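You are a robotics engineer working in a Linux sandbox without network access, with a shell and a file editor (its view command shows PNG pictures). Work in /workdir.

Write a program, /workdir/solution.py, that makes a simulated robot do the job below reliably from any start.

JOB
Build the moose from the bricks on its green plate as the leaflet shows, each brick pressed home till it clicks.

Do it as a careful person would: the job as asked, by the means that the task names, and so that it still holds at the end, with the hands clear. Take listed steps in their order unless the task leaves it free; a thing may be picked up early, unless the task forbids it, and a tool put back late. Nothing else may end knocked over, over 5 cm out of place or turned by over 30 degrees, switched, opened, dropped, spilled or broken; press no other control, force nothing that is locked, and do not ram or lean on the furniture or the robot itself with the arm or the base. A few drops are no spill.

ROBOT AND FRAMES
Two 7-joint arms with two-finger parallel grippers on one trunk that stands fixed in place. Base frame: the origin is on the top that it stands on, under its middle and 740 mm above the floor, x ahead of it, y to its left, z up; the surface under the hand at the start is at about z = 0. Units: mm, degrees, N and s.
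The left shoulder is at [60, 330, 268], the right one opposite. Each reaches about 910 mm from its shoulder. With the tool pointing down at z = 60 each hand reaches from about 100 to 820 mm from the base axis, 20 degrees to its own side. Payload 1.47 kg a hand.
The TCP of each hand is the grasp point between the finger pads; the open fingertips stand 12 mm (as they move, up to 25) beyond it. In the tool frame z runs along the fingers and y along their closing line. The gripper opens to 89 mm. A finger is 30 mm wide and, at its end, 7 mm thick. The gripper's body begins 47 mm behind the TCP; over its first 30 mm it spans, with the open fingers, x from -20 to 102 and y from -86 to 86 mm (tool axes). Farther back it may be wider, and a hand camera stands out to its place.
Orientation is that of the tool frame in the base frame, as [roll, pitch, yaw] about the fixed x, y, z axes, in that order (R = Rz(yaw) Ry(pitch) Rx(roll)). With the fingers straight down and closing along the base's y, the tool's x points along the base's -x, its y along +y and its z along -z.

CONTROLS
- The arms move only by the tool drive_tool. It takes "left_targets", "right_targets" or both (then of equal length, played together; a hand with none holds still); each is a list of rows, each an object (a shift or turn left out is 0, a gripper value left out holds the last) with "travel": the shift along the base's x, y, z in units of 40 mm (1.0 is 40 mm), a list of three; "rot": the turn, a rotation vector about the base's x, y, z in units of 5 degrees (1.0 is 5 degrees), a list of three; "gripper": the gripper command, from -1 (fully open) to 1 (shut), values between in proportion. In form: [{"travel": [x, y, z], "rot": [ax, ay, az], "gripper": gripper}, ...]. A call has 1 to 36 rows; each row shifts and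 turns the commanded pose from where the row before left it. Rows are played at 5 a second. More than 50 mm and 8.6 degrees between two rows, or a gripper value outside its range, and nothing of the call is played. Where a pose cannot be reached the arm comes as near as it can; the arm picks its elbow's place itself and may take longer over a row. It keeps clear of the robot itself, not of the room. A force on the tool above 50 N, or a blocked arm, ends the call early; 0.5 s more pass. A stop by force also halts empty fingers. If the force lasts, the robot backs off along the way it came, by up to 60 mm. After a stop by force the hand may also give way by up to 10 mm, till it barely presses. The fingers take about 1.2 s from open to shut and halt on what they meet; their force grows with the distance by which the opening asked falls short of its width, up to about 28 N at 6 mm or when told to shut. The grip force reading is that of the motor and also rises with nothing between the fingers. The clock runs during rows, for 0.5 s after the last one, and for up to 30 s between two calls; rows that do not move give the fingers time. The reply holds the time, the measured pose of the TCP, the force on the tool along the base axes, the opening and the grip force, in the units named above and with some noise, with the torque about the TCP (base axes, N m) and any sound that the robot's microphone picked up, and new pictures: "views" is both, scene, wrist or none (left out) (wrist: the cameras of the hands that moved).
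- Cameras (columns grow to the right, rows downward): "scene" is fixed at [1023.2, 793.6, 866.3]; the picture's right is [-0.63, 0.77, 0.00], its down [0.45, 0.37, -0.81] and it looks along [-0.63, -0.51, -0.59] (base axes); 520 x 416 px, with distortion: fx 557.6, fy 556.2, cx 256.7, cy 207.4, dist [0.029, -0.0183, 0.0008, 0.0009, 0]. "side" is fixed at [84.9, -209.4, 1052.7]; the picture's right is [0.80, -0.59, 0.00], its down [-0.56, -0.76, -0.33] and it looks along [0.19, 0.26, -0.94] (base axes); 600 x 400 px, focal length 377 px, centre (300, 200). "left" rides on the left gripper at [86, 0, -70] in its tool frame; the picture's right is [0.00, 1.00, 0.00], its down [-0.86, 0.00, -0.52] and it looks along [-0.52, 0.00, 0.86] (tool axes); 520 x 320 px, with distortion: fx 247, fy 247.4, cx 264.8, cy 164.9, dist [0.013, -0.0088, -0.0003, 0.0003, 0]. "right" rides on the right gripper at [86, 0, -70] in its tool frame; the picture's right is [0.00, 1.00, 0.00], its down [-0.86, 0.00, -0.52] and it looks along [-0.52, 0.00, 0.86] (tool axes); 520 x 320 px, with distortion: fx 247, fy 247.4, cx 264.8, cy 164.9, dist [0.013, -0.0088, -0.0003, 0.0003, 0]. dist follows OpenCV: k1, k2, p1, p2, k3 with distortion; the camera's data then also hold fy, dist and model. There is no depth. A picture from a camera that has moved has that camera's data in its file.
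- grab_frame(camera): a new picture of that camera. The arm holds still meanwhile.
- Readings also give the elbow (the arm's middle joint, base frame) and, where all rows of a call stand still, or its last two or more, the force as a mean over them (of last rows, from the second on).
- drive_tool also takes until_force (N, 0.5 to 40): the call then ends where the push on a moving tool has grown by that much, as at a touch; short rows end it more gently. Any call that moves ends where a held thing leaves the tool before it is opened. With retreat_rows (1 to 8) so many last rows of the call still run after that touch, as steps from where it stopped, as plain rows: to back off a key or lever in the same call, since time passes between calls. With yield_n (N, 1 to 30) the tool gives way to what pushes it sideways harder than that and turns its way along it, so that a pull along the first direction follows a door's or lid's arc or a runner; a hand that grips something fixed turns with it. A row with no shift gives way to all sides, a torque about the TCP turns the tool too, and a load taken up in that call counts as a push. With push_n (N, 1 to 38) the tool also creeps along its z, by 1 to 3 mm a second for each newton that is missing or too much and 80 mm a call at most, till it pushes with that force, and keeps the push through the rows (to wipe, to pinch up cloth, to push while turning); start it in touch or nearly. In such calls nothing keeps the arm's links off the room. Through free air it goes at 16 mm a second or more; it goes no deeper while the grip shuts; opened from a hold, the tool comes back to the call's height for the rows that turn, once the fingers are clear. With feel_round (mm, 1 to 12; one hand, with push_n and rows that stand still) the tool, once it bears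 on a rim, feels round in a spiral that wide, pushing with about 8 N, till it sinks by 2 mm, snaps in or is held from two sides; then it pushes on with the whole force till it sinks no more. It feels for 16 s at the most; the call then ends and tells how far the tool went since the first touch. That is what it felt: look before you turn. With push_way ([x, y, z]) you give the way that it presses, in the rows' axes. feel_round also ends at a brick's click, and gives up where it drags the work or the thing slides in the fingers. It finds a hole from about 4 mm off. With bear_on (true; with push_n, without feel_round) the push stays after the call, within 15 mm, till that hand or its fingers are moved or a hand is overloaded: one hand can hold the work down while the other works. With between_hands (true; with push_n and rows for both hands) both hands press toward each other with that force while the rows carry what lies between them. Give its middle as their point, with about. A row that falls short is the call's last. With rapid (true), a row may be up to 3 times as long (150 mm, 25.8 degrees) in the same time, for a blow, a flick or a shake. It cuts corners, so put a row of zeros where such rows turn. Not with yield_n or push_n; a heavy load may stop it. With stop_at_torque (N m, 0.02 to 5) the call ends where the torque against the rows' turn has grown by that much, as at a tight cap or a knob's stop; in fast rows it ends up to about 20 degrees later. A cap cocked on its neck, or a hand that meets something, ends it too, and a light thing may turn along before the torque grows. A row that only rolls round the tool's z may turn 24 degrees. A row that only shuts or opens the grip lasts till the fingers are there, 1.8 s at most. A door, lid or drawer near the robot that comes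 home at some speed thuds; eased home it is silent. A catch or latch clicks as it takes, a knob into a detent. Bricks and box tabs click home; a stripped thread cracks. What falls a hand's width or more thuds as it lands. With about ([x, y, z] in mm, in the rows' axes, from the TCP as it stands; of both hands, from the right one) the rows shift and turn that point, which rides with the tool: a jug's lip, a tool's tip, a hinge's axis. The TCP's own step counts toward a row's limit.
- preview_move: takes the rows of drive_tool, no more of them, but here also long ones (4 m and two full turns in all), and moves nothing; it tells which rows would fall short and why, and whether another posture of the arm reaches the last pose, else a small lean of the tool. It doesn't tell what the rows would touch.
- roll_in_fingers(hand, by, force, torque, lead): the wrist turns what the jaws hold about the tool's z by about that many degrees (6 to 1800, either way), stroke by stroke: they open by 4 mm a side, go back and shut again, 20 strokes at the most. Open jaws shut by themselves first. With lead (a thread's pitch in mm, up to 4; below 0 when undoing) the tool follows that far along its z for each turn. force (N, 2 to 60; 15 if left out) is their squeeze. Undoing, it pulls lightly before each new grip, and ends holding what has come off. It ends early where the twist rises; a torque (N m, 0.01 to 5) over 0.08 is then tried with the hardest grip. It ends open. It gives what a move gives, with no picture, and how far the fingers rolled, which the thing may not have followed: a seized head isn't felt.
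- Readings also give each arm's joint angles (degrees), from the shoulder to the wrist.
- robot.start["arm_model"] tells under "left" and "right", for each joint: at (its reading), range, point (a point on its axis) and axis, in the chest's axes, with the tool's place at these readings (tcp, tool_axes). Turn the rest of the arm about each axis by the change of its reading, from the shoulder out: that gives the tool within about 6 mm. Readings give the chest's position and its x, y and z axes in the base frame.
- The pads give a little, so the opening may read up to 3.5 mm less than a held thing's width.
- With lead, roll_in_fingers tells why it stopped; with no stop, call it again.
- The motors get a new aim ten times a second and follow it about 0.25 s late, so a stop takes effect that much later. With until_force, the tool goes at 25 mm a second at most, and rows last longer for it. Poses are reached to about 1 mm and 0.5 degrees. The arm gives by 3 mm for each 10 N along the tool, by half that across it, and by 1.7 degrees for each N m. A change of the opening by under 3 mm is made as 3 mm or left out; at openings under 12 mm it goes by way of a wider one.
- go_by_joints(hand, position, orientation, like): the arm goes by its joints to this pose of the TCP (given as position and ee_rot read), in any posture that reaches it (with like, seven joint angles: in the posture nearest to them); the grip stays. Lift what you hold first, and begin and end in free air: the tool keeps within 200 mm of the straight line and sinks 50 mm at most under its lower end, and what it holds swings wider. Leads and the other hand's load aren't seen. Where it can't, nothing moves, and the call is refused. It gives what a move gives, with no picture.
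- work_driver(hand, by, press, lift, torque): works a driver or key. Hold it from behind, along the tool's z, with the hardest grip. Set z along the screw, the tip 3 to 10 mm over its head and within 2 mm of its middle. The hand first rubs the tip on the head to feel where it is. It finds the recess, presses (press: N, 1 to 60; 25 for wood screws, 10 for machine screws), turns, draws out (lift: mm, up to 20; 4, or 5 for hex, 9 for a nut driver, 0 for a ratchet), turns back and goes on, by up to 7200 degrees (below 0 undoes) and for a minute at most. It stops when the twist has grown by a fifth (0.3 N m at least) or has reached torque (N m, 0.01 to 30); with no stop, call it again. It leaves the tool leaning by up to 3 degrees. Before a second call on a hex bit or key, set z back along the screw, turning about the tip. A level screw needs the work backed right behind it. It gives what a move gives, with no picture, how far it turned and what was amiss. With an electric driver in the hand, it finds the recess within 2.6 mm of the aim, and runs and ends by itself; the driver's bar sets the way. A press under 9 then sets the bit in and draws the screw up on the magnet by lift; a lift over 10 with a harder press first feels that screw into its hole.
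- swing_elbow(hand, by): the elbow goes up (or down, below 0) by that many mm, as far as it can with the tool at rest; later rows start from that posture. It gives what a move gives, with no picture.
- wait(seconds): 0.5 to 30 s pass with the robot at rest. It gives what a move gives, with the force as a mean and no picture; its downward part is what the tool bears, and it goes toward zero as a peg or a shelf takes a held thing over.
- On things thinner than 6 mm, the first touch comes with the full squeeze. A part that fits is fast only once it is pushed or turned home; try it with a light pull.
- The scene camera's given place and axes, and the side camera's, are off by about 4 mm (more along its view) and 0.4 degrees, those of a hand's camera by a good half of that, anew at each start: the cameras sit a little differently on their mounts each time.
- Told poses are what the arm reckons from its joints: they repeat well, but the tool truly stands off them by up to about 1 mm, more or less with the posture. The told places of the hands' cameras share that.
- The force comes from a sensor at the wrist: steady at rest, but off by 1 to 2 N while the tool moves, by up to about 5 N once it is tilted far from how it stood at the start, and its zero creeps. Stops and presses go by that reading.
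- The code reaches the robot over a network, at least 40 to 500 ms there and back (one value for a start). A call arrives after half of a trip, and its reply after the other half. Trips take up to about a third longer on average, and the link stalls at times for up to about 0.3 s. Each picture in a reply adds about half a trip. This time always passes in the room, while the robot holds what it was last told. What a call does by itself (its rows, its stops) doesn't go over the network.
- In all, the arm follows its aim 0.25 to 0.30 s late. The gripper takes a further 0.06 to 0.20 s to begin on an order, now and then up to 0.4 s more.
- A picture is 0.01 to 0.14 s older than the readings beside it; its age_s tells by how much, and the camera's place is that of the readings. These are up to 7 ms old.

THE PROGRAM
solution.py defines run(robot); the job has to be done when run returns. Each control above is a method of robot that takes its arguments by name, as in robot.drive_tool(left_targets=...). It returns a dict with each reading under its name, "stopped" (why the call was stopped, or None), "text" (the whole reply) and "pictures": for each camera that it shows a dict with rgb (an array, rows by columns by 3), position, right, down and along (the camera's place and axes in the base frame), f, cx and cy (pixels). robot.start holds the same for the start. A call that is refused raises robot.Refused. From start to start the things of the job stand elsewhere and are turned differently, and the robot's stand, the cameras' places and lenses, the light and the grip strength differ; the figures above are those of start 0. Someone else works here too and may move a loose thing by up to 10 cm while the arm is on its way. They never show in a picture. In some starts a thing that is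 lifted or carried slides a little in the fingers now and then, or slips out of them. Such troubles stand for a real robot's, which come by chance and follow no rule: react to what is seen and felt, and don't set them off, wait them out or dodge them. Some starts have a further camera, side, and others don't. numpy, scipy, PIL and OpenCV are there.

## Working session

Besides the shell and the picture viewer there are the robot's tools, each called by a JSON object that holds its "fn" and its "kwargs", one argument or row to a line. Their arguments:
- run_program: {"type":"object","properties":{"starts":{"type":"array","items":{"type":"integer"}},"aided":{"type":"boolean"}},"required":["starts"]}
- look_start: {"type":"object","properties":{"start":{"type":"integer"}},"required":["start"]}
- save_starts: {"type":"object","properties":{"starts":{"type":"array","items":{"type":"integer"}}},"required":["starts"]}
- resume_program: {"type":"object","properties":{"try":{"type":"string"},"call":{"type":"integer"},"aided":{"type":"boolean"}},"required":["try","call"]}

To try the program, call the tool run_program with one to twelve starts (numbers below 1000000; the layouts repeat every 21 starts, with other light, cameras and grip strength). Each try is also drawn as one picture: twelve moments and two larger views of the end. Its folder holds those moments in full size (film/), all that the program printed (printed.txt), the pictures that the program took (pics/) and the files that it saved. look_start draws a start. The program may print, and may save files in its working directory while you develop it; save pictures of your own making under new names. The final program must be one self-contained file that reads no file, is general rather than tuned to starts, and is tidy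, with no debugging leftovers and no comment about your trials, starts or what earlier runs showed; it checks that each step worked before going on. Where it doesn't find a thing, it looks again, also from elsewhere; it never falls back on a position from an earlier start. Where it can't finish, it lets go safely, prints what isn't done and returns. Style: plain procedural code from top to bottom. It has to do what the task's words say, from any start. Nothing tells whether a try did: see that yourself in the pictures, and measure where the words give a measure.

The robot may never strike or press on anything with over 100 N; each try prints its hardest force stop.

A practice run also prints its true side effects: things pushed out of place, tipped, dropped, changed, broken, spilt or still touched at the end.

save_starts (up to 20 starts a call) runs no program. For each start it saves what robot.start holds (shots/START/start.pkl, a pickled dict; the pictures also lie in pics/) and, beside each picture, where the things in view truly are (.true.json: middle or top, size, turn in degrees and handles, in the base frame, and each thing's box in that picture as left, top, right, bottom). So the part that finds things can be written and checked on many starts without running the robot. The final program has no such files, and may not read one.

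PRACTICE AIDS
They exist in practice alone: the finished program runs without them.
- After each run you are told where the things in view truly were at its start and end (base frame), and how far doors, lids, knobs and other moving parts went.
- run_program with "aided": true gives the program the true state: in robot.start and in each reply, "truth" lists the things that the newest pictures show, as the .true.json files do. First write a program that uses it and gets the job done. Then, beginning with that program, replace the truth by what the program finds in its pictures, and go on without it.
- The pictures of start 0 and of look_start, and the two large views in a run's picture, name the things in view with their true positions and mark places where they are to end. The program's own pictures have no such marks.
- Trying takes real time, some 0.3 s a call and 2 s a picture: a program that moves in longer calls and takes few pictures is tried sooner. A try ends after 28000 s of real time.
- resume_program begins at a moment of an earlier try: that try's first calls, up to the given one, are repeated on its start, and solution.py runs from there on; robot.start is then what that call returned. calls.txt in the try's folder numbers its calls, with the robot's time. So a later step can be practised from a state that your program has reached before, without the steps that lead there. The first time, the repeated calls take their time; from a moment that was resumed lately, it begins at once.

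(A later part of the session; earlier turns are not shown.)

```bash
cd /workdir; sed -n 1,420p solution.py
```

```text
from itertools import product

import cv2
import numpy as np
from scipy import fft
from scipy.ndimage import maximum_filter
from scipy.optimize import linear_sum_assignment
from scipy.spatial.transform import Rotation

# Sizes of the bricks and of the mat, in mm.
PITCH, HIGH, THIN, PLAY = 16.0, 19.2, 6.4, 0.1
STUD_HIGH, STUD_R, HOLE_R, TUBE_R, LIP, WALL = 4.2, 4.75, 3.0, 6.5, 6.4, 3.1
MAT = 9.0

# The leaflet in its order: colour, shape, middle in stud columns and rows of the plate, height above the plate, turn.
LEAFLET = [
    ('grey', '2x2', 1.5, 1.5, 0, 0), ('grey', '2x2', 5.5, 1.5, 0, 0), ('white', '2x2', 8.5, 4.5, 0, 0),
    ('brown', '2x2', 1.5, 1.5, HIGH, 0), ('brown', '2x2', 5.5, 1.5, HIGH, 0), ('white', '2x2', 8.5, 4.5, HIGH, 0),
    ('brown', '2x6', 3.5, 1.5, 2 * HIGH, 0), ('yellow', '2x2', 8.5, 4.5, 2 * HIGH, 0),
    ('brown', '2x3', 2, 1.5, 3 * HIGH, 0), ('brown', '2x4', 5.5, 1.5, 3 * HIGH, 0),
    ('brown', 'slope', 3.5, 1.5, 4 * HIGH, 180), ('brown', '2x4', 6.5, 1.5, 4 * HIGH, 0),
    ('brown', '2x2', 5.5, 1.5, 5 * HIGH, 0), ('black', 'long slope', 8, 1.5, 5 * HIGH, 0),
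    ('beige', 'flat', 5.5, 1.5, 6 * HIGH, 90),
    ('beige', 'slope', 5.5, -0.5, 6 * HIGH + THIN, 90), ('beige', 'slope', 5.5, 3.5, 6 * HIGH + THIN, -90),
    ('beige', 'round', 6, -1, 7 * HIGH + THIN, 0), ('beige', 'round', 6, 4, 7 * HIGH + THIN, 0),
]
ANTLERS = LEAFLET[-4:]
COLOURS = {'grey': (148, 150, 138), 'white': (248, 253, 223), 'brown': (110, 68, 18), 'yellow': (236, 170, 22),
           'beige': (228, 205, 132), 'black': (40, 31, 16), 'mat': (120, 170, 150), 'wood': (238, 205, 130)}

X, Y, Z = np.eye(3)
SIDE = {'left': 1, 'right': -1}
AREA, CELL = ((-160, -760), (620, 760)), 4
OUTER, INNER, LIMB = 0, 1, 2
DIRECTIONS = np.array([(np.cos(angle), np.sin(angle)) for angle in np.radians(range(0, 180, 10))]).T
SURE = 0.18

DOWN = np.diag([-1.0, 1, -1])
OPEN, WRIST, SHOULDER, REST, LOW, FAR = 88.7, 200, (60, 330), (230, 620, 280), 76, 30
LOOK, LIFT, HOVER = 70, 40, 30
ENTERED, FEELER = 3.55, (3, 0)
RETRIES = [(0, 0), (0, 0), (0, 0), (-0.7, 0), (0.7, 0), (0, 0.7), (0, -0.7)]
WIDER = [(-0.7, 0.7), (-0.7, -0.7), (0.7, 0.7), (0.7, -0.7), (0, 0), (-1.3, 0), (1.3, 0), (0, 1.3), (0, -1.3)]
SURVEY = [(330, 520, 90), (330, 330, 90), (310, 160, 90), (400, 140, 10), (410, 150, 180), (410, 470, 180), (270, 530, 180),
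          (100, 570, 180), (330, 520, -90), (330, 320, -90), (300, 120, -120), (270, 140, 180), (120, 130, 180), (120, 150, 135)]
CALIBRATION = [(-130, 100), (-45, 140), (45, 100), (130, 140)]
NAMES = sorted({piece[1] for piece in LEAFLET})

MOUNT = {hand: np.eye(4) for hand in SIDE}
AIM, NOW, SCENE = {}, {}, {}


# ---------------------------------------------------------------- geometry

def turn(vector):
    return Rotation.from_rotvec(vector, degrees=True).as_matrix()


def turn_of(matrix):
    return Rotation.from_matrix(matrix).as_rotvec(degrees=True)


def pose(place=(0, 0, 0), rotation=np.eye(3)):
    frame = np.eye(4)
    frame[:3, :3], frame[:3, 3] = rotation, place
    return frame


def inverse(frame):
    return pose(-frame[:3, 3] @ frame[:3, :3], frame[:3, :3].T)


def apply(frame, points):
    return points @ frame[:3, :3].T + frame[:3, 3]


def backed(frame, by):
    return frame @ pose(-Z * by)


def raised(frame, by):
    return pose(Z * by) @ frame


def nudged(frame, step):
    return pose(frame[:3, 3] + step[:3], turn(step[3:]) @ frame[:3, :3])


def difference(frame, other):
    return np.r_[frame[:3, 3] - other[:3, 3], turn_of(frame[:3, :3] @ other[:3, :3].T)]


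def unit(vectors):
    return vectors / (np.linalg.norm(vectors, axis=-1, keepdims=True) + 1e-9)


def angle_between(first, second):
    return np.degrees(np.arccos(np.clip(unit(first) @ unit(second), -1, 1)))


def grid_points(low, high, step, z):
    xs, ys = np.meshgrid(np.arange(low[0], high[0], step), np.arange(low[1], high[1], step), indexing='ij')
    return np.dstack([xs, ys, np.full(xs.shape, z)]).astype(float)


def box(frame, low, high):
    low, high = np.array(low, float), np.array(high, float)
    return frame @ pose((low + high) / 2), (high - low) / 2


def rod(start, end, radius):
    axis = unit(end - start)
    across = unit(np.cross(axis, X if abs(axis[0]) < 0.9 else Y))
    frame = pose(start, np.c_[across, np.cross(axis, across), axis])
    return box(frame, (-radius, -radius, 0), (radius, radius, np.linalg.norm(end - start)))


def first_hit(eye, rays, boxes):
    """Where each ray first enters a box, in lengths of that ray."""
    nearest = np.full(len(rays), np.inf)
    for frame, half in boxes:
        origin = (eye - frame[:3, 3]) @ frame[:3, :3]
        slope = 1 / (frame[:3, :3].T @ rays.T + 1e-12)
        middle, spread = -origin[:, None] * slope, half[:, None] * np.abs(slope)
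        enter, leave = (middle - spread).max(0), (middle + spread).min(0)
        nearest = np.where((enter < leave) & (enter > 0), np.minimum(nearest, enter), nearest)
    return nearest


# ---------------------------------------------------------------- shapes
# An edge point is a row: place, direction, the normals of its two faces, its kind, its weight,
# the response that chance would give it, and whether it belongs to the body.

def line_edge(start, end, first, second, traits):
    count = max(1, round(np.linalg.norm(end - start) / 2.5))
    return [np.r_[start + (end - start) * (k + 0.5) / count, unit(end - start), first, second, traits] for k in range(count)]


def ring_edge(middle, radius, face, outward, traits):
    spokes = turn(np.outer(np.linspace(0, 360, round(2.5 * radius), endpoint=False), Z)) @ X
    return [np.r_[middle + radius * spoke, np.cross(Z, spoke), face, outward * spoke, traits] for spoke in spokes]


def barrel_edges(middle, radius, height):
    edges = []
    for angle in range(0, 360, 15):
        foot = middle + radius * turn(Z * angle) @ X
        edges += line_edge(foot, foot + Z * height, turn(Z * (angle - 7.5)) @ X, turn(Z * (angle + 7.5)) @ X, (LIMB, 1, 0, 1))
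    return edges


def make_shape(long, wide, height, sloped=False):
    """A piece with its origin in the middle of its underside; a slope falls toward x."""
    a, b = long * PITCH / 2 - PLAY, wide * PITCH / 2 - PLAY
    body, faint = (OUTER, 1, 0.03, 1), (OUTER, 0.7, 0.3, 1)
    far_end = [(a, LIP), (PITCH - a, height)] if sloped else [(a, height)]
    profile = np.array([(x, 0, z) for x, z in [(-a, 0), (a, 0), *far_end, (-a, height)]])
    edges = []
    if long == 1:
        edges += ring_edge(Z * height, a, Z, 1, body) + ring_edge(Z * 0, a, -Z, 1, body) + ring_edge(Z * 0, STUD_R, -Z, 0, body)
        edges += barrel_edges(Z * 0, a, height) + barrel_edges(Z * height, STUD_R, STUD_HIGH)
    else:
        following = np.roll(profile, -1, 0)
        normals = unit(np.cross(Y, profile - following)) * -1
        for k, corner in enumerate(profile):
            edges += line_edge(corner - b * Y, corner + b * Y, normals[k - 1], normals[k], faint if sloped and k in (2, 3) else body)
            for side in (-Y, Y):
                edges += line_edge(corner + b * side, following[k] + b * side, normals[k], side, body)
    if wide == 2:
        rim = [np.array([x * (a - WALL), y * (b - WALL), 0]) for x, y in ((-1, -1), (1, -1), (1, 1), (-1, 1))]
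        for start, end in zip(rim, rim[1:] + rim[:1]):
            edges += line_edge(start, end, -Z, -Z, (OUTER, 1, 0.43, 1))
        for x in np.arange(1, long) - long / 2:
            edges += ring_edge(X * x * PITCH, TUBE_R, -Z, 0, (OUTER, 0.7, 0.2, 1))
    studs = np.array([((i - (long - 1) / 2) * PITCH, (j - (wide - 1) / 2) * PITCH, height)
                      for i in range(1 if sloped else long) for j in range(wide)])
    for foot in studs:
        edges += ring_edge(foot + Z * STUD_HIGH, STUD_R, Z, 1, (OUTER, 0.3, 0.2, 0))
        edges += ring_edge(foot + Z * STUD_HIGH, HOLE_R, Z, 0, (OUTER, 0.7, 0.25, 0))
        edges += ring_edge(foot, STUD_R, Z, 1, (INNER, 0.5, 0.3, 0))
    hull = np.array([(x, y, z) for x, _, z in profile for y in (-b, b)] + list(studs + Z * STUD_HIGH))
    edges = np.array(edges)
    edges[:, 14] -= 0.07 * (long == 1)
    return {'edges': edges, 'studs': studs, 'hull': hull, 'half': np.array([a, b, height / 2]), 'height': height, 'sloped': sloped, 'long': long,
            'radius': a if long == 1 else np.hypot(a, b), 'repeat': 360 if sloped else 0 if long == 1 else 90 if long == wide else 180}


SHAPES = {'2x2': make_shape(2, 2, HIGH), '2x3': make_shape(3, 2, HIGH), '2x4': make_shape(4, 2, HIGH), '2x6': make_shape(6, 2, HIGH),
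          'flat': make_shape(6, 2, THIN), 'slope': make_shape(2, 2, HIGH, True), 'long slope': make_shape(3, 2, HIGH, True),
          'round': make_shape(1, 1, HIGH), 'plate': make_shape(10, 6, THIN)}


def corners(shape):
    a, b, h = shape['half']
    return np.array([(x, y, z) for x in (-a, a) for y in (-b, b) for z in (0, 2 * h)])


def middle_of(shape, frame):
    return apply(frame, Z * shape['height'] / 2)


def footprint(shape, frame, points):
    """How far points lie outside a piece, seen from above."""
    hull = cv2.convexHull(apply(frame, corners(shape))[:, :2].astype(np.float32))[:, 0]
    sides = unit(np.roll(hull, -1, 0) - hull) @ [[0, -1], [1, 0]]
    return ((points[..., None, :2] - hull) * sides).sum(-1).max(-1)


def resting(shape, rotation, place, ground):
    return pose(np.r_[place[:2] - rotation[:2, 2] * shape['height'] / 2, ground - (shape['hull'] @ rotation[2]).min()], rotation)


def finger_reach(width):
    return np.interp(width, [0, 16, 32, 40, 50, 70, 89], [24.3, 25.3, 24.7, 24.0, 22.8, 18.6, 12.1])


def hand_boxes(tool, width):
    """The gripper as boxes: first the two fingers, then their links, the body and the camera."""
    tip, inner = finger_reach(width), width / 2
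    sides = [tool, tool @ pose(rotation=turn(Z * 180))]
    boxes = [box(side, (-15, inner, tip - 30), (15, inner + 8, tip)) for side in sides]
    boxes += [box(side, (-15, inner, tip - 60), (15, inner + 16, tip - 25)) for side in sides]
    boxes += [box(side, (-18, inner, tip - 100), (18, inner + 42, tip - 55)) for side in sides]
    return boxes + [box(tool, (-24, -52, -80), (24, 52, -47)), box(tool, (-40, -52, -230), (40, 52, -80)),
                    box(tool, (-58, -18, -115), (-30, 18, -72)), box(tool, (35, -22, -125), (108, 22, -58))]


def drum(frame, radius, low, high):
    """An upright cylinder as four boxes."""
    return [box(frame @ pose(rotation=turn(Z * yaw)), (-0.93 * radius, -0.39 * radius, low), (0.93 * radius, 0.39 * radius, high))
            for yaw in (0, 45, 90, 135)]


def stand_boxes():
    boxes = drum(pose(), 51, 0, 45) + [box(pose(), (-115, -28, 40), (70, 28, 97)), rod(Z * 90, np.array([-150, 0, 620.0]), 20)]
    for side in SIDE.values():
        foot = pose((SHOULDER[0], SHOULDER[1] * side, 0))
        boxes += drum(foot, 53, 0, 330) + drum(foot, 65, 0, 11) + [box(foot, (-100, -40, 0), (0, 40, 60))]
    return boxes


STAND = stand_boxes()


# ---------------------------------------------------------------- pictures

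def make_view(picture, hand, tool):
    """A hand camera's picture without distortion, with its edges."""
    f, cx, cy = picture['f'], picture['cx'], picture['cy']
    size = picture['rgb'].shape[1::-1]
    lens = np.array([[f, 0, cx], [0, picture.get('fy', f), cy], [0, 0, 1]])
    maps = cv2.initUndistortRectifyMap(lens, np.array(picture.get('dist', np.zeros(5)), float), None,
                                       np.array([[f, 0, cx], [0, f, cy], [0, 0, 1]]), size, cv2.CV_32FC1)
    rgb = cv2.remap(picture['rgb'].astype(np.float32), *maps, cv2.INTER_CUBIC, borderMode=cv2.BORDER_REPLICATE).clip(0, 255)
    smooth, level = cv2.GaussianBlur(rgb, (0, 0), 0.6), cv2.GaussianBlur(rgb, (0, 0), 2.5) + 14
    gx, gy = (cv2.Scharr(smooth, -1, *way) / 32 / level for way in ((1, 0), (0, 1)))
    tensor = np.dstack([(gx * gx).mean(2), (gx * gy).mean(2), (gy * gy).mean(2)])
    dimness = (level ** -2).mean(2)
    grain = np.percentile((tensor[..., 0] + tensor[..., 2]) / dimness, 20)
    tensor /= (0.022 ** 2 + 4 * grain * dimness)[..., None]
    field = np.dstack([tensor[..., 0] - tensor[..., 2], 2 * tensor[..., 1]]) / (tensor[..., :1] + tensor[..., 2:] + 1)
    axes = Rotation.from_matrix(np.c_[picture['right'], picture['down'], picture['along']]).as_matrix()
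    return {'hand': hand, 'tool': tool, 'told': pose(picture['position'], axes), 'f': f, 'centre': np.array([cx, cy]),
            'rgb': rgb.astype(np.uint8), 'tensor': tensor.astype(np.float16), 'field': field.astype(np.float16),
            'depth': np.full(rgb.shape[:2], 1e4, np.float16)}


def screened(view, boxes):
    """The view with what lies behind these boxes counted as unseen."""
    eye, size = camera(view), view['depth'].shape
    rows, columns = np.mgrid[1:size[0]:2, 1:size[1]:2]
    rays = np.c_[(np.c_[columns.ravel(), rows.ravel()] - view['centre']) / view['f'], np.ones(rows.size)] @ eye[:3, :3].T
    depth = first_hit(eye[:3, 3], rays, boxes).reshape(rows.shape).clip(0, 1e4).astype(np.float32)
    depth = cv2.resize(cv2.erode(depth, np.ones((5, 5))), size[::-1], interpolation=cv2.INTER_NEAREST)
    return dict(view, depth=np.minimum(view['depth'], depth).astype(np.float16))


def camera(view):
    return view['told'] @ MOUNT[view['hand']]


def project(view, points):
    """Pixels and depths of points, and whether the camera sees them."""
    frame = camera(view)
    local = (points - frame[:3, 3]) @ frame[:3, :3]
    depth = np.maximum(local[..., 2], 1e-3)
    pixels = view['centre'] + view['f'] * local[..., :2] / depth[..., None]
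    rows, columns = view['depth'].shape
    inside = (np.abs(pixels - [columns / 2, rows / 2]) < [columns / 2 - 4, rows / 2 - 4]).all(-1)
    at = np.where(inside[..., None], pixels, 0).astype(int)
    return pixels, depth, inside & (depth < view['depth'][at[..., 1], at[..., 0]])


def sample(image, pixels, blur=0.0):
    grid = np.clip(pixels, 0, np.array(image.shape[1::-1]) - 1).reshape(len(pixels), -1, 2)
    low, high = (grid.min((0, 1)) - 3 * blur).clip(0).astype(int), (grid.max((0, 1)) + 3 * blur).astype(int) + 2
    patch = image[low[1]:high[1], low[0]:high[0]].astype(np.float32)
    if blur:
        patch = cv2.GaussianBlur(patch, (0, 0), blur)
    values = cv2.remap(patch, (grid - low).astype(np.float32), None, cv2.INTER_LINEAR, borderMode=cv2.BORDER_REPLICATE)
    return values.reshape(pixels.shape[:-1] + image.shape[2:])


def best_views(views, place, most=5, radius=18):
    """The views that show a place nearest, most fully and in the best light."""
    ring = place + radius * np.array([[0, 0, 0], X, Y, -X, -Y])
    rated = []
    for k, view in enumerate(views):
        pixels, _, seen = project(view, ring)
        if seen.mean() > 0.5:
            light = min(sample(view['rgb'], pixels).mean() + 5, 50)
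            rated.append((-seen.mean() ** 2 * light ** 0.5 / np.linalg.norm(camera(view)[:3, 3] - place), k))
    return [views[k] for _, k in sorted(rated)[:most]]


# ---------------------------------------------------------------- fitting shapes to pictures

def facing(edges, eye):
    """Which edge points show from an eye, and which of them lie on the outline."""
    sight = eye[..., None, :] - edges[:, :3]
    first, second = (sight * edges[:, 6:9]).sum(-1) > 0, (sight * edges[:, 9:12]).sum(-1) > 0
    return np.choose(edges[:, 12].astype(int), [first | second, first & second, first ^ second]), first ^ second


def outline(view, edges, frame, boxes=()):
    """The edge points that a view shows: places, pixels, normals, pixels per mm, weights and chance responses."""
    eye = camera(view)[:3, 3]
    shows, rim = facing(edges, apply(inverse(frame), eye))
    edges, rim = edges[shows], rim[shows]
    points = apply(frame, edges[:, :3])
    pixels, depth, seen = project(view, points)
    seen &= first_hit(eye, points - eye, boxes) > 0.999
    scale = view['f'] / depth
    along = (project(view, points + 0.5 * edges[:, 3:6] @ frame[:3, :3].T)[0] - pixels) * 2 / scale[:, None]
    weights = edges[:, 13] * np.linalg.norm(along, axis=1).clip(0, 1.2)
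    chance = edges[:, 14] + 0.3 * rim * edges[:, 15]
    return [values[seen] for values in (points, pixels, unit(along) @ [[0, 1], [-1, 0]], scale, weights, chance)]


def edge_strength(tensor, normals):
    nx, ny = normals[..., 0], normals[..., 1]
    return np.maximum(tensor[..., 0] * nx * nx + 2 * tensor[..., 1] * nx * ny + tensor[..., 2] * ny * ny, 0)


def evidence(views, edges, frame, boxes=(), strict=0.0):
    """By how much the views' edges agree with a pose beyond chance: as a sum for each view, and as a mean.
    A long line such as the mat's edge bears out one direction only; strict is the share given to the weakest direction."""
    total, weight = 0, 1e-6
    for view in views:
        _, pixels, normals, _, weights, chance = outline(view, edges, frame, boxes)
        if len(pixels):
            tensor = sample(view['tensor'], pixels)
            energy = tensor[:, 0] + tensor[:, 2]
            gains, shares = ((2 * edge_strength(tensor, normals) - energy) / (energy + 1) - chance) * weights, (normals @ DIRECTIONS) ** 2
            total += (1 - strict) * gains.sum() + strict * (gains @ shares / (weights @ shares + 1e-3)).min() * weights.sum()
            weight += weights.sum()
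    return total / max(len(views), 1), total / weight


def piece_evidence(views, name, frame, boxes=()):
    return evidence(views, SHAPES[name]['edges'], frame, boxes, 0.7)


def edge_equations(view, edges, frame, reach, boxes=()):
    """For each edge point: how a twist moves it across itself, how far off the picture's edge lies, and a weight."""
    points, pixels, normals, scale, weights, _ = outline(view, edges, frame, boxes)
    if len(points) < 10:
        return np.zeros((0, 6)), np.zeros(0), np.zeros(0)
    window = np.maximum(reach * scale, 1.0)
    steps = np.arange(-int(2 * window.max()) - 1, int(2 * window.max()) + 1.1)
    tensor = sample(view['tensor'], pixels[:, None] + steps[:, None] * normals[:, None])
    across, energy = edge_strength(tensor, normals[:, None]), tensor[..., 0] + tensor[..., 2]
    quality = np.maximum(2 * across - energy, 0) / (energy + 2.5)
    size = np.sqrt(across)
    before, here, after = size[:, :-2], size[:, 1:-1], size[:, 2:]
    offset = steps[1:-1] + np.clip(0.5 * (after - before) / np.maximum(2 * here - before - after, 1e-6), -0.5, 0.5)
    merit = ((here >= before) & (here > after)) * quality[:, 1:-1] * np.exp(-0.5 * (offset / window[:, None]) ** 2)
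    best = np.arange(len(points)), merit.argmax(1)
    push = np.c_[normals, -((pixels - view['centre']) * normals).sum(1) / view['f']] @ camera(view)[:3, :3].T * scale[:, None]
    return np.c_[push, np.cross(points, push)], offset[best], weights * merit[best] ** 2 / (merit.sum(1) + 1e-6)


def about(frame):
    """Turns a small motion about a frame's origin (mm, degrees) into a twist about the base's origin."""
    twist = np.eye(6)
    twist[:3, 3:] = np.cross(np.eye(3), frame[:3, 3])
    twist[:, 3:] *= np.pi / 180
    return twist


def refine(views, edges, start, freedom, reaches=(2.5, 2, 1.5, 1, 1, 0.7), boxes=lambda frame: (), axes=np.eye(3)):
    """Draw a pose onto the views' edges; freedom tells how far it may shift along and turn about the axes."""
    both = np.kron(np.eye(2), axes)
    frame, stiffness = start, both @ np.diag(1 / np.array(freedom, float) ** 2) @ both.T
    for reach in reaches:
        slopes, offsets, weights = map(np.concatenate, zip(*[edge_equations(view, edges, frame, reach, boxes(frame)) for view in views]))
        slopes = slopes @ about(frame)
        weighted = slopes.T * weights / 2
        frame = nudged(frame, np.linalg.solve(weighted @ slopes + stiffness, weighted @ offsets - stiffness @ difference(frame, start)))
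    return frame


def search(views, shape, frames, shift, step=1.5):
    """The best of these poses of a shape when each may slide level by up to shift, with its score."""
    edges, frames = shape['edges'], np.array(frames)
    middle = middle_of(shape, frames[0]) + Z * 0.3 * shape['height']
    size = fft.next_fast_len(int(2 * (shape['radius'] + shift + 14) / step))
    low = middle[:2] - size * step / 2
    points = edges[:, :3] @ frames[:, :3, :3].transpose(0, 2, 1) + frames[:, None, :3, 3]
    tangents = edges[:, 3:6] @ frames[:, :3, :3].transpose(0, 2, 1)
    spectrum, norm = 0, 1e-6
    for view in views:
        eye = camera(view)[:3, 3]
        pixels, depth, seen = project(view, grid_points(low, low + (size - 0.5) * step, step, middle[2]))
        scale = view['f'] / max(depth[size // 2, size // 2], 60)
        field = sample(view['field'], pixels, 0.6 * step * scale) * seen[..., None]
        along = (project(view, points + tangents * 0.5)[0] - project(view, points)[0]) @ [1, 1j] * 2 / scale
        weights = edges[:, 13] * np.abs(along).clip(0, 1.2) * facing(edges, ((eye - frames[:, :3, 3])[:, None] @ frames[:, :3, :3])[:, 0])[0]
        cast = eye + (points - eye) * ((middle[2] - eye[2]) / (points[..., 2:] - eye[2]))
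        cells = np.rint((cast[..., :2] - low) / step).astype(int) % size
```

```bash
cd /workdir; sed -n 1480,1956p solution.py
```

```text
def recognise(thing, view):
    """Bring a thing's pose up to date by a close view; tells whether it can be trusted."""
    view = screened(view, model_boxes(SCENE['plate'], grow=2)[1:])
    frame, mean, score = refit(thing, [view])
    checked, thing['checked'] = thing['checked'], False
    fallen = [thing['shape']] if thing['handled'] else []
    rivals = [] if checked else guesses([view], middle_of(SHAPES[thing['shape']], thing['pose']), SCENE['mat'], fallen)
    rivals = [rival for rival in rivals if overlap(rival, thing) and not coincide(rival, thing['shape'], frame)]
    if mean > 0.07 and not any(rival['score'] > 1.2 * score and rival['mean'] > mean for rival in rivals):
        thing['pose'] = thing['options'][thing['shape']]['pose'] = frame
        return True
    return checked and mean > -0.2 * thing['sure']


def coincide(guess, name, frame):
    hull = SHAPES[name]['hull']
    apart = np.linalg.norm(apply(guess['pose'], hull)[:, None] - apply(frame, hull), axis=-1)
    return guess['shape'] == name and apart.min(0).max() < 3.5


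def holding(hand):
    return hand in SCENE['load'] and width_of(hand) > SCENE['load'][hand]['span'] - 5


def descend(hand, grip, short):
    """Bring the open fingers down round a piece; they may meet the ground so much short of the grip."""
    if not drive(hand, [backed(grip, 24)]):
        return False
    if drive(hand, [grip], step=5, until_force=4):
        return True
    return np.linalg.norm(difference(AIM[hand], grip)[:3]) < short and drive(hand, [backed(AIM[hand], 1.5)])


def pick(plan, thing):
    """Take a loose thing as planned; tells whether the hand holds it."""
    hand, expected = plan['hand'], thing['pose']
    SCENE['hand'], middle = hand, middle_of(SHAPES[thing['shape']], expected)
    if not travel(hand, backed(expected @ plan['grip'], LOOK), plan['opening']):
        return False
    view = look(hand)
    if not recognise(thing, view):
        forget(thing)
        SCENE['empty'].append(middle)
        look_around(middle, 150, [view])
        return False
    change = difference(thing['pose'], expected)
    if np.linalg.norm(change[:3]) > 6 or np.linalg.norm(change[3:]) > 8:
        return False
    forget(thing)
    start = thing['pose'] @ plan['grip']
    if descend(hand, start, 0.3 * SHAPES[thing['shape']]['height']):
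        set_width(hand, max(plan['span'] - 8, 0))
        if plan['span'] - 3.5 < width_of(hand) < plan['wide'] + 1.5:
            SCENE['load'][hand] = dict(thing, grip=squared(inverse(tool_of(hand)) @ thing['pose'], plan['held']), span=plan['span'])
            if seated_as(thing) and not lift_off(hand, seated_as(thing)):
                secure()
                return False
            return drive(hand, [backed(start, LIFT)], step=25)
        SCENE['empty'].append(middle)
        set_width(hand, plan['opening'])
    drive(hand, [backed(AIM[hand], 45)])
    look_around(middle, 150)
    return False


def forget(thing):
    SCENE['loose'] = [other for other in SCENE['loose'] if other is not thing]


def squared(seen, planned):
    """The pads centre a piece and square it; along them it stays where it was."""
    change = difference(seen, planned)
    return nudged(planned, change * [1, 0, 1, 0, 1, 0])


def fit_load(view, load):
    """The held piece's pose in the tool's frame, looked for farther off if it has slid or tipped between the pads.
    From one eye a shift across the fingers looks much like one along them, and the latter is how pieces slide."""
    edges, tool = SHAPES[load['shape']]['edges'], view['tool']
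    pads = pose(Z * (finger_reach(load['span']) - 6))

    def fit(slide, sink, tip, freedom=(3, 1, 0.7)):
        start = tool @ pads @ pose((slide, 0, sink), turn(Y * tip)) @ inverse(pads) @ load['grip']
        frame = refine([view], edges, start, [*freedom, 0.3, 2, 0.3], (2, 1.5, 1, 1, 0.7), axes=tool[:3, :3])
        return evidence([view], edges, frame)[1], inverse(tool) @ frame

    mean, grip = fit(0, 0, 0)
    starts = [(4, 0, 0), (-4, 0, 0), (0, 4, 0), (8, 0, 0), (-8, 0, 0), (0, 0, 12), (0, 0, -12)]
    farther = max((fit(*start) for start in starts), key=lambda found: found[0])
    if farther[0] > mean + 0.12:
        mean, grip = farther
    slid = difference(grip, load['grip'])[:3] @ (X + Z)
    if abs(slid) > 1.3:
        along = fit(0, slid, 0, (0.15, 1, 4))
        if along[0] > mean - 0.04:
            mean, grip = along
    return grip if mean > 0.08 else load['grip']


def sidestep(piece):
    """The way, in the plate's frame, that leads a piece away from a neighbour in its own layer."""
    for other in SCENE['built']:
        apart = seat(piece)[:3, 3] - seat(other)[:3, 3]
        if abs(apart[1]) + abs(apart[2]) < 1 and abs(apart[0]) < SHAPES[piece[1]]['half'][0] + SHAPES[other[1]]['half'][0] + 1:
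            return unit(apart)
    return np.zeros(3)


def studs_under(piece):
    """The studs that take a piece, in the plate's frame."""
    studs = []
    for name, frame in [('plate', pose())] + [(other[1], seat(other)) for other in SCENE['built']]:
        studs += list(apply(frame, SHAPES[name]['studs']))
    studs = np.array(studs)
    return studs[(np.abs(studs[:, 2] - seat(piece)[2, 3]) < 1) & (footprint(SHAPES[piece[1]], seat(piece), studs) < 0)]


def bears(piece):
    """Whether another piece of the model stands on this one."""
    studs = apply(seat(piece), SHAPES[piece[1]]['studs'])
    return any(np.linalg.norm(studs - stud, axis=1).min() < 1 for other in SCENE['built'] for stud in studs_under(other))


def twin_of(piece):
    return ANTLERS[ANTLERS.index(piece) ^ 1]


def push_home(hand, seated, limits, joints, enough, balanced=False):
    """Press toward a pose in short steps, free of side force, till so many pieces have clicked or the tool is low enough.
    The limits are the force before the studs have entered, the height at which they have, and the force after that.
    Balanced, the tool tilts till both fingers bear alike. Tells its height over the pose, or None if it met nothing."""
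    normal, start, zero, zero_torque = SCENE['plate'][:3, 2], tool_of(hand)[:3, 3], force_of(hand), torque_of(hand)
    gentle, entered, firm = limits
    outward, hinge = turn(Z * posture(hand, seated)[1]) @ X, seated[:3, 0]
    height = (start - seated[:3, 3]) @ normal
    depth, slant = height - np.clip(5 - gentle / 3, -1.5, 3.3), min(gentle / 15, 1.2)
    force, tilt, hardest = np.zeros(3), 0, 0
    for _ in range(24):
        aside = 0.25 * force - 0.6 * (tool_of(hand)[:3, 3] - start) - slant * outward
        went = command(hand, [nudged(AIM[hand], np.r_[aside - normal * (aside @ normal + depth), tilt * hinge])], step=3.5)
        height, force = (tool_of(hand) - seated)[:3, 3] @ normal, force_of(hand) - zero
        limit, hardest = np.interp(height, [entered - 0.25, entered + 0.25], [firm, gentle]), max(hardest, force @ normal)
        if not went or NOW['joints'] >= joints or 'pop' in NOW['sounds'] or height < enough:
            break
        if force @ normal > 0.87 * limit or np.linalg.norm(force[:2]) > 4 + limit / 7:
            break
        depth = np.clip(0.4 * (limit - force @ normal), 0, 3.4)
        slant, tilt = 0.25 * depth, balanced * np.clip(2 * (torque_of(hand) - zero_torque) @ hinge, -0.6, 0.6)
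    command(hand, [pose(tool_of(hand)[:3, 3] + 0.15 * force * [1, 1, 0], AIM[hand][:3, :3])], step=6)
    return height if hardest > 1.2 else None


def push_for(piece):
    """For a held piece: the aims to try, each with its force limits, the height where its push ends and the height where it is on its studs.
    A hard push on one antler would pry the thin plate off, so antlers are felt onto their studs and later pressed home in pairs.
    Beside the thin plate the fingertips meet the studs of the nose, so it too is only set on its studs at first."""
    feeler = [(FEELER, (2, ENTERED, 2))]
    if piece in ANTLERS:
        firm, heights = (4.8, (2.2, ENTERED)) if piece[1] == 'slope' else (6, (0.9, 3.1))
        return feeler + [((along - 1.1, across - 0.2), (1.8, ENTERED, firm)) for along, across in RETRIES + WIDER], *heights
    studs = len(studs_under(piece))
    tries = [((along - 0.5, across), (8 + 1.75 * studs + 1.5 * k, 2.2, min(14 + 3.2 * studs, 38))) for k, (along, across) in enumerate(RETRIES)]
    return (feeler + tries, 2.2, ENTERED) if piece[1] == 'flat' else (tries, -4, 2.2)


def line_up(hand, piece, tops=None):
    """Measure the held piece and the model by a look; tops is the tool's height when the piece bears on the tops of its studs."""
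    view, load = look(hand), SCENE['load'][hand]
    if not holding(hand):
        return False
    grip = fit_load(view, load)
    stands = model_stands([view], shape_boxes(piece[1], view['tool'] @ grip, grow=0.5), seat(piece)[:3, 3])
    if not stands or np.linalg.norm(difference(grip, load['grip'])[3:]) > 6:
        load['grip'] = grip
        if not stands:
            drive(hand, [raised(AIM[hand], 40)], step=20)
            inspect_model([hand])
        return False
    frame = view['tool'] @ pose(grip[:3, 3], load['grip'][:3, :3])
    if tops is not None:
        frame[2, 3] = (SCENE['plate'] @ seat(piece))[2, 3] + STUD_HIGH + view['tool'][2, 3] - tops
        frame = refine([view], SHAPES[piece[1]]['edges'], frame, [2, 2, 0.05, 0.1, 0.1, 0.3], (1.5, 1, 1, 0.7))
    load['grip'] = pose((inverse(view['tool']) @ frame)[:3, 3], load['grip'][:3, :3])
    return True


def press_on(plan, piece):
    """Carry the held piece to its seat and push it onto its studs; tells whether it is on them."""
    hand = plan['hand']
    load, tops = SCENE['load'][hand], -np.inf
    load['grip'] = load['grip'] @ plan['spin']
    tries, enough, on_studs = push_for(piece)

    def tool_at(height, aside=0.0):
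        return SCENE['plate'] @ pose(Z * height + aside * sidestep(piece)) @ seat(piece) @ inverse(load['grip'])

    if not (travel(hand, tool_at(HOVER)) and line_up(hand, piece) and ease_down(hand, tool_at(HOVER, 2), tool_at(8.5, 2))):
        return False
    NOW['joints'] = min(NOW['joints'], len(SCENE['built']))
    for aim, limits in tries:
        above = tool_at(7.5 if aim is FEELER else 7) @ pose((*aim, 0))
        if not drive(hand, [above], step=10):
            return False
        home_in(hand, above)
        joints, clicks = NOW['joints'], NOW['clicks']
        height = push_home(hand, tool_at(0), limits, (joints if piece in ANTLERS else len(SCENE['built'])) + 1, enough)
        all_clicked = NOW['joints'] > len(SCENE['built'])
        if not all_clicked and (height is None or not holding(hand)):
            return False
        clicked = all_clicked or NOW['clicks'] > clicks and height < ENTERED
        if clicked or height < on_studs and aim is not FEELER:
            let_go(hand, piece, None if clicked else height)
            return True
        tops = max(tops, tool_at(height)[2, 3])
        if NOW['joints'] < joints:
            break
        if not line_up(hand, piece, tops):
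            return False
    return not lift_off(hand, piece)


def let_go(hand, piece, height):
    """Leave the held piece on its studs; one that hasn't clicked yet stands at a height over its seat."""
    SCENE['built'].append(piece)
    if height is not None:
        SCENE['proud'][piece] = max(height, 0)
    set_width(hand, SCENE['load'].pop(hand)['span'] + 7)
    drive(hand, [backed(AIM[hand], 35)], step=20)


def lift_off(hand, piece):
    """Lift the held piece a little off its seat; tells whether it came free. If the model comes along, both are set down again."""
    low, lift = AIM[hand], 17
    drive(hand, [raised(low, lift)], step=4)
    view = look(hand)
    view = screened(view, shape_boxes(piece[1], view['tool'] @ SCENE['load'][hand]['grip']))
    standing, lifted = (fit_model([dict(view, told=raised(view['told'], -by))], SCENE['plate'], (), None)[1] for by in (0, lift))
    if standing > max(lifted, 0.07) or drive(hand, [raised(low, -3)], step=2, until_force=4):
        return True
    let_go(hand, piece, 2.5)
    return False


def ease_down(hand, start, end):
    """Lower the hand toward the model so slowly that a touch does no harm; tells whether the way was free."""
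    if drive(hand, [start], step=20):
        drive(hand, [end], step=3, until_force=3)
    return np.linalg.norm(difference(AIM[hand], end)[:3]) < 1.5


def hover_over(grips, width):
    """Bring a hand over one of these poses on the model and check the model's place by a look; tells the hand and the pose."""
    options = [(hand, grip, SCENE['plate'] @ grip) for hand in SIDE for grip in grips]
    options = [(effort(hand, tool) + abs(posture(hand, tool)[3] - posture(hand, AIM[hand])[3]) / 60 + 3 * (hand != SCENE['hand']), hand, grip)
               for hand, grip, tool in options if within_reach(hand, tool) and hand not in SCENE['load']]
    for _, hand, grip in sorted(options, key=lambda option: option[0]):
        make_ready(hand)
        if travel(hand, SCENE['plate'] @ raised(grip, HOVER), width):
            SCENE['hand'] = hand
            set_width(hand, width)
            if model_stands([look(hand)], near=grip[:3, 3]):
                return hand, grip
            inspect_model()
    return None, None


def thumb_press(piece, joints, more=0):
    """Press on a piece of the model with the fingertips, on an antler together with its twin, till so many pieces have clicked.
    If no click comes, the height of each fingertip tells whether its piece is where it should be."""
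    grips, width = thumb_grips(piece)
    hand, grip = hover_over(grips, width)
    if hand is None:
        return
    pressed = [piece, twin_of(piece)] if piece in ANTLERS else [piece]
    seated, studs = SCENE['plate'] @ grip, len(studs_under(piece)) * len(pressed)
    limits, clicks = (8 + 1.75 * studs, ENTERED, min(8 + 5 * studs + more, 40)), NOW['clicks']
    free = ease_down(hand, backed(seated, HOVER), backed(seated, 8))
    met = free and push_home(hand, seated, limits, joints, -3.5, piece in ANTLERS) is not None
    heights = [(inverse(SCENE['plate'] @ seat(one)) @ tool_of(hand) @ inverse(grip) @ seat(one))[2, 3] for one in pressed]
    drive(hand, [raised(AIM[hand], 35)], step=20)
    for one, height in zip(pressed, heights):
        unclicked = SCENE['proud'].pop(one, None) is not None
        if NOW['clicks'] > clicks or bears(one) or not (unclicked or NOW['joints'] < clicks_due()):
            continue
        if met and 3 < height < (np.inf if unclicked else 5.5):
            strike_off(one)
        elif not met or height > 3 or min(heights) < -2.5:
            check_seat(one)


def strike_off(piece):
    """Count a piece as loose again that stands on the tops of its studs."""
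    SCENE['built'].remove(piece)
    guess = {'shape': piece[1], 'pose': SCENE['plate'] @ raised(seat(piece), STUD_HIGH), 'score': 1, 'mean': 0.25}
    SCENE['loose'].append(new_thing(guess, piece[0]))


def check_seat(piece):
    """Count a piece as gone unless a look from three sides shows the model better with it than without it."""
    views = views_around(SCENE['plate'][:3, 3])

    def support():
        return evidence(views, model_edges(), SCENE['plate'], model_bulk(SCENE['plate']))[0]

    if find_model(views, SCENE['plate'][:3, 3]):
        with_it, rank = support(), SCENE['built'].index(piece)
        SCENE['built'].remove(piece)
        if with_it > support() + 4:
            SCENE['built'].insert(rank, piece)


def seated_as(thing):
    """The piece of the leaflet at whose seat a loose thing stands, or None."""
    return next((piece for piece in to_build() if piece[1] == thing['shape'] and thing['pose'][2, 2] > 0.98
                 and np.linalg.norm(difference(thing['pose'], SCENE['plate'] @ seat(piece))[:3]) < 7), None)


def clicks_due():
    """How many pieces should have clicked by now; a lone antler waits for its twin, and a piece that stayed silent for the end."""
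    return len(SCENE['built']) - SCENE['silent'] - sum(piece in ANTLERS and twin_of(piece) not in SCENE['built'] for piece in SCENE['proud'])


def secure():
    """Press on the model, the newest piece first, till each piece has clicked."""
    newest = SCENE['built'][::-1]
    for k, piece in enumerate(newest[:1] + newest + newest[:2]):
        if NOW['joints'] < clicks_due() and piece in SCENE['built'] and (piece not in ANTLERS or twin_of(piece) in SCENE['built']):
            thumb_press(piece, clicks_due(), min(5 * k, 10) + 8 * (piece not in ANTLERS))
    SCENE['silent'] = max(SCENE['silent'] + clicks_due() - NOW['joints'], 0)


def plate_site():
    """A pose for the plate wholly on the mat, near by and clear of the loose things, or None."""
    plate, shape, rated = SCENE['plate'], SHAPES['plate'], []
    points = np.concatenate([apply(thing['pose'], SHAPES[thing['shape']]['hull']) for thing in SCENE['loose']] + [np.zeros((1, 3))])
    for place, more in product(grid_points((250, -240), (390, 250), 15, MAT).reshape(-1, 3), (0, 12, -12, 24, -24)):
        site = pose(place, turn(Z * (yaw_of(plate) + more)))
        free = footprint(shape, site, points).min()
        if free > 10 and off_mat(SCENE['mat'], apply(site, corners(shape))).max() < 0:
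            rated.append((np.linalg.norm(place - plate[:3, 3]) + abs(more) - 3 * min(free, 25), site))
    return min(rated, key=lambda item: item[0])[1] if rated else None


def shift_plate():
    """A plate that lies across the mat's edge tips under a push, so it is carried onto the mat by the newest brick on it."""
    piece, site = SCENE['built'][-1], plate_site()
    if site is None:
        return
    span = 2 * SHAPES[piece[1]]['half'][1]
    grips = [seat(piece) @ grip for grip in building_grips(piece)]
    hand, grip = hover_over([grip for grip in grips if room(SCENE['plate'] @ grip, span + 4, span + 10, obstacles()) > 1], span + 10)
    if hand is None:
        return
    start, end = SCENE['plate'] @ grip, site @ grip
    way = [raised(start, LIFT + MAT), raised(end, LIFT), raised(end, 8)]
    if in_reach(hand, [start] + way) and descend(hand, start, 0):
        set_width(hand, span - 8)
        if abs(width_of(hand) - span + 1) < 2.5 and drive(hand, way, step=12):
            drive(hand, [raised(end, -3)], step=2, until_force=2)
        SCENE['plate'] = levelled(tool_of(hand) @ inverse(grip))
        set_width(hand, span + 10)
    drive(hand, [raised(AIM[hand], LIFT)], step=20)
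    inspect_model()


def put_down(hand, end):
    """Set the held piece down on a free spot."""
    load = SCENE['load'][hand]
    shape = SHAPES[load['shape']]
    if not travel(hand, raised(end, HOVER)) or not drive(hand, [raised(end, 8)], step=20):
        return
    drive(hand, [raised(end, -3)], step=2, until_force=2)
    frame = tool_of(hand) @ load['grip']
    set_width(hand, width_of(hand) + 11)
    del SCENE['load'][hand]
    drive(hand, [backed(AIM[hand], LIFT)], step=20)
    load['pose'] = resting(shape, (end @ load['grip'])[:3, :3], middle_of(shape, frame), MAT)
    load['options'] = {load['shape']: dict(load['options'][load['shape']], pose=load['pose'], score=load['score'])}
    SCENE['loose'].append(dict(load, sure=True, handled=True))


def free_hand(hand):
    """After a step that failed: set down what the hand still holds, or look for what it has lost."""
    load = SCENE['load'][hand]
    drive(hand, [raised(AIM[hand], 30)], step=15)
    if holding(hand):
        load['pose'] = AIM[hand] @ load['grip']
        lean = leans_for(load['shape'], load['grip'])[0]
        end, _ = setting_down(hand, load['shape'], load['grip'], load['span'], lean, free_spots(load), obstacles())
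        if end is not None:
            put_down(hand, end)
    if hand in SCENE['load'] and not holding(hand):
        del SCENE['load'][hand]
        look_around(AIM[hand][:3, 3], 180)
        hunt(load['shape'])


def in_the_way(piece, thing, parts):
    """A loose thing that keeps a piece, with so many parts of the hand, from its seat, or None."""
    end = SCENE['plate'] @ seat(piece) @ building_grips(piece)[0]
    boxes = hand_boxes(end, 2 * SHAPES[piece[1]]['half'][1] + 7)[:parts] + shape_boxes(piece[1], SCENE['plate'] @ seat(piece))
    return next((other for other in SCENE['loose'] if other is not thing and gaps(boxes, shape_boxes(other['shape'], other['pose'])).min() < 2), None)


def move_aside(thing):
    """Take a thing to a free spot, turning it upright if need be; tells whether there was a way to."""
    plan = (first_feasible(moving_plans(thing, 1), thing, 30) or first_feasible(moving_plans(thing, 0), thing, 50)
            or first_feasible(moving_plans(thing, 0, (14, -14)), thing, 50))
    if plan and pick(plan, thing):
        put_down(plan['hand'], plan['end'])
    return plan is not None


def next_step():
    """One try at the next piece of the leaflet; tells whether it is on the model."""
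    for hand in list(SCENE['load']):
        free_hand(hand)
        secure()
    overhang = off_mat(SCENE['mat'], apply(SCENE['plate'], corners(SHAPES['plate']))).max()
    if overhang > 15 and 0 < len(SCENE['built']) <= min(NOW['joints'], 7):
        shift_plate()
    if sort_out()[0] is None:
        hunt(to_build()[0][1])
    piece, thing = to_build()[0], sort_out()[0]
    if thing is None:
        return False
    if grounded(SHAPES[thing['shape']], thing['pose'], SCENE['mat']) is None and move_aside(thing):
        return False
    plan = first_feasible(building_plans(thing, piece), thing, 5) if in_the_way(piece, thing, 0) is None else None
    if plan is None:
        thing = in_the_way(piece, thing, 6) or thing
        near = [other for other in SCENE['loose'] if other is not thing and np.linalg.norm(difference(other['pose'], thing['pose'])[:2]) < 90]
        if not any(move_aside(other) for other in [thing] + near):
            SCENE['tried'].clear()
            forget(thing)
            look_around(thing['pose'][:3, 3], 80)
        return False
    if not (pick(plan, thing) and press_on(plan, piece)):
        return False
    SCENE['tried'].clear()
    secure()
    return piece in SCENE['built']


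def build():
    """Go through the leaflet till it is done or nothing works any more."""
    failures = 0
    for _ in range(8 * len(LEAFLET)):
        if not to_build() or failures == 20:
            break
        if failures in (8, 14) and not SCENE['load']:
            look_everywhere()
        failures = 0 if next_step() else failures + 1
    for hand in list(SCENE['load']):
        free_hand(hand)


def run(robot):
    NOW.update(robot=robot, reading=robot.start, joints=0, clicks=0)
    AIM.update({hand: tool_of(hand) for hand in SIDE})
    SCENE.update(loose=[], built=[], proud={}, tried=[], empty=[], load={}, silent=0, hand='left')
    if not take_stock():
        print('Not done: the green plate was not found, so nothing is built.')
        return
    build()
    if not to_build():
        SCENE['silent'] = 0
        thumb_press(LEAFLET[-1], np.inf, -4)
        secure()
        build()
    for hand in SIDE:
        park(hand)
    for piece in to_build():
        print('Not done: the %s %s piece is not on the model.' % piece[:2])
    if NOW['joints'] < len(SCENE['built']):
        print('Not done: %d of the pieces on the model did not click.' % (len(SCENE['built']) - NOW['joints']))
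```

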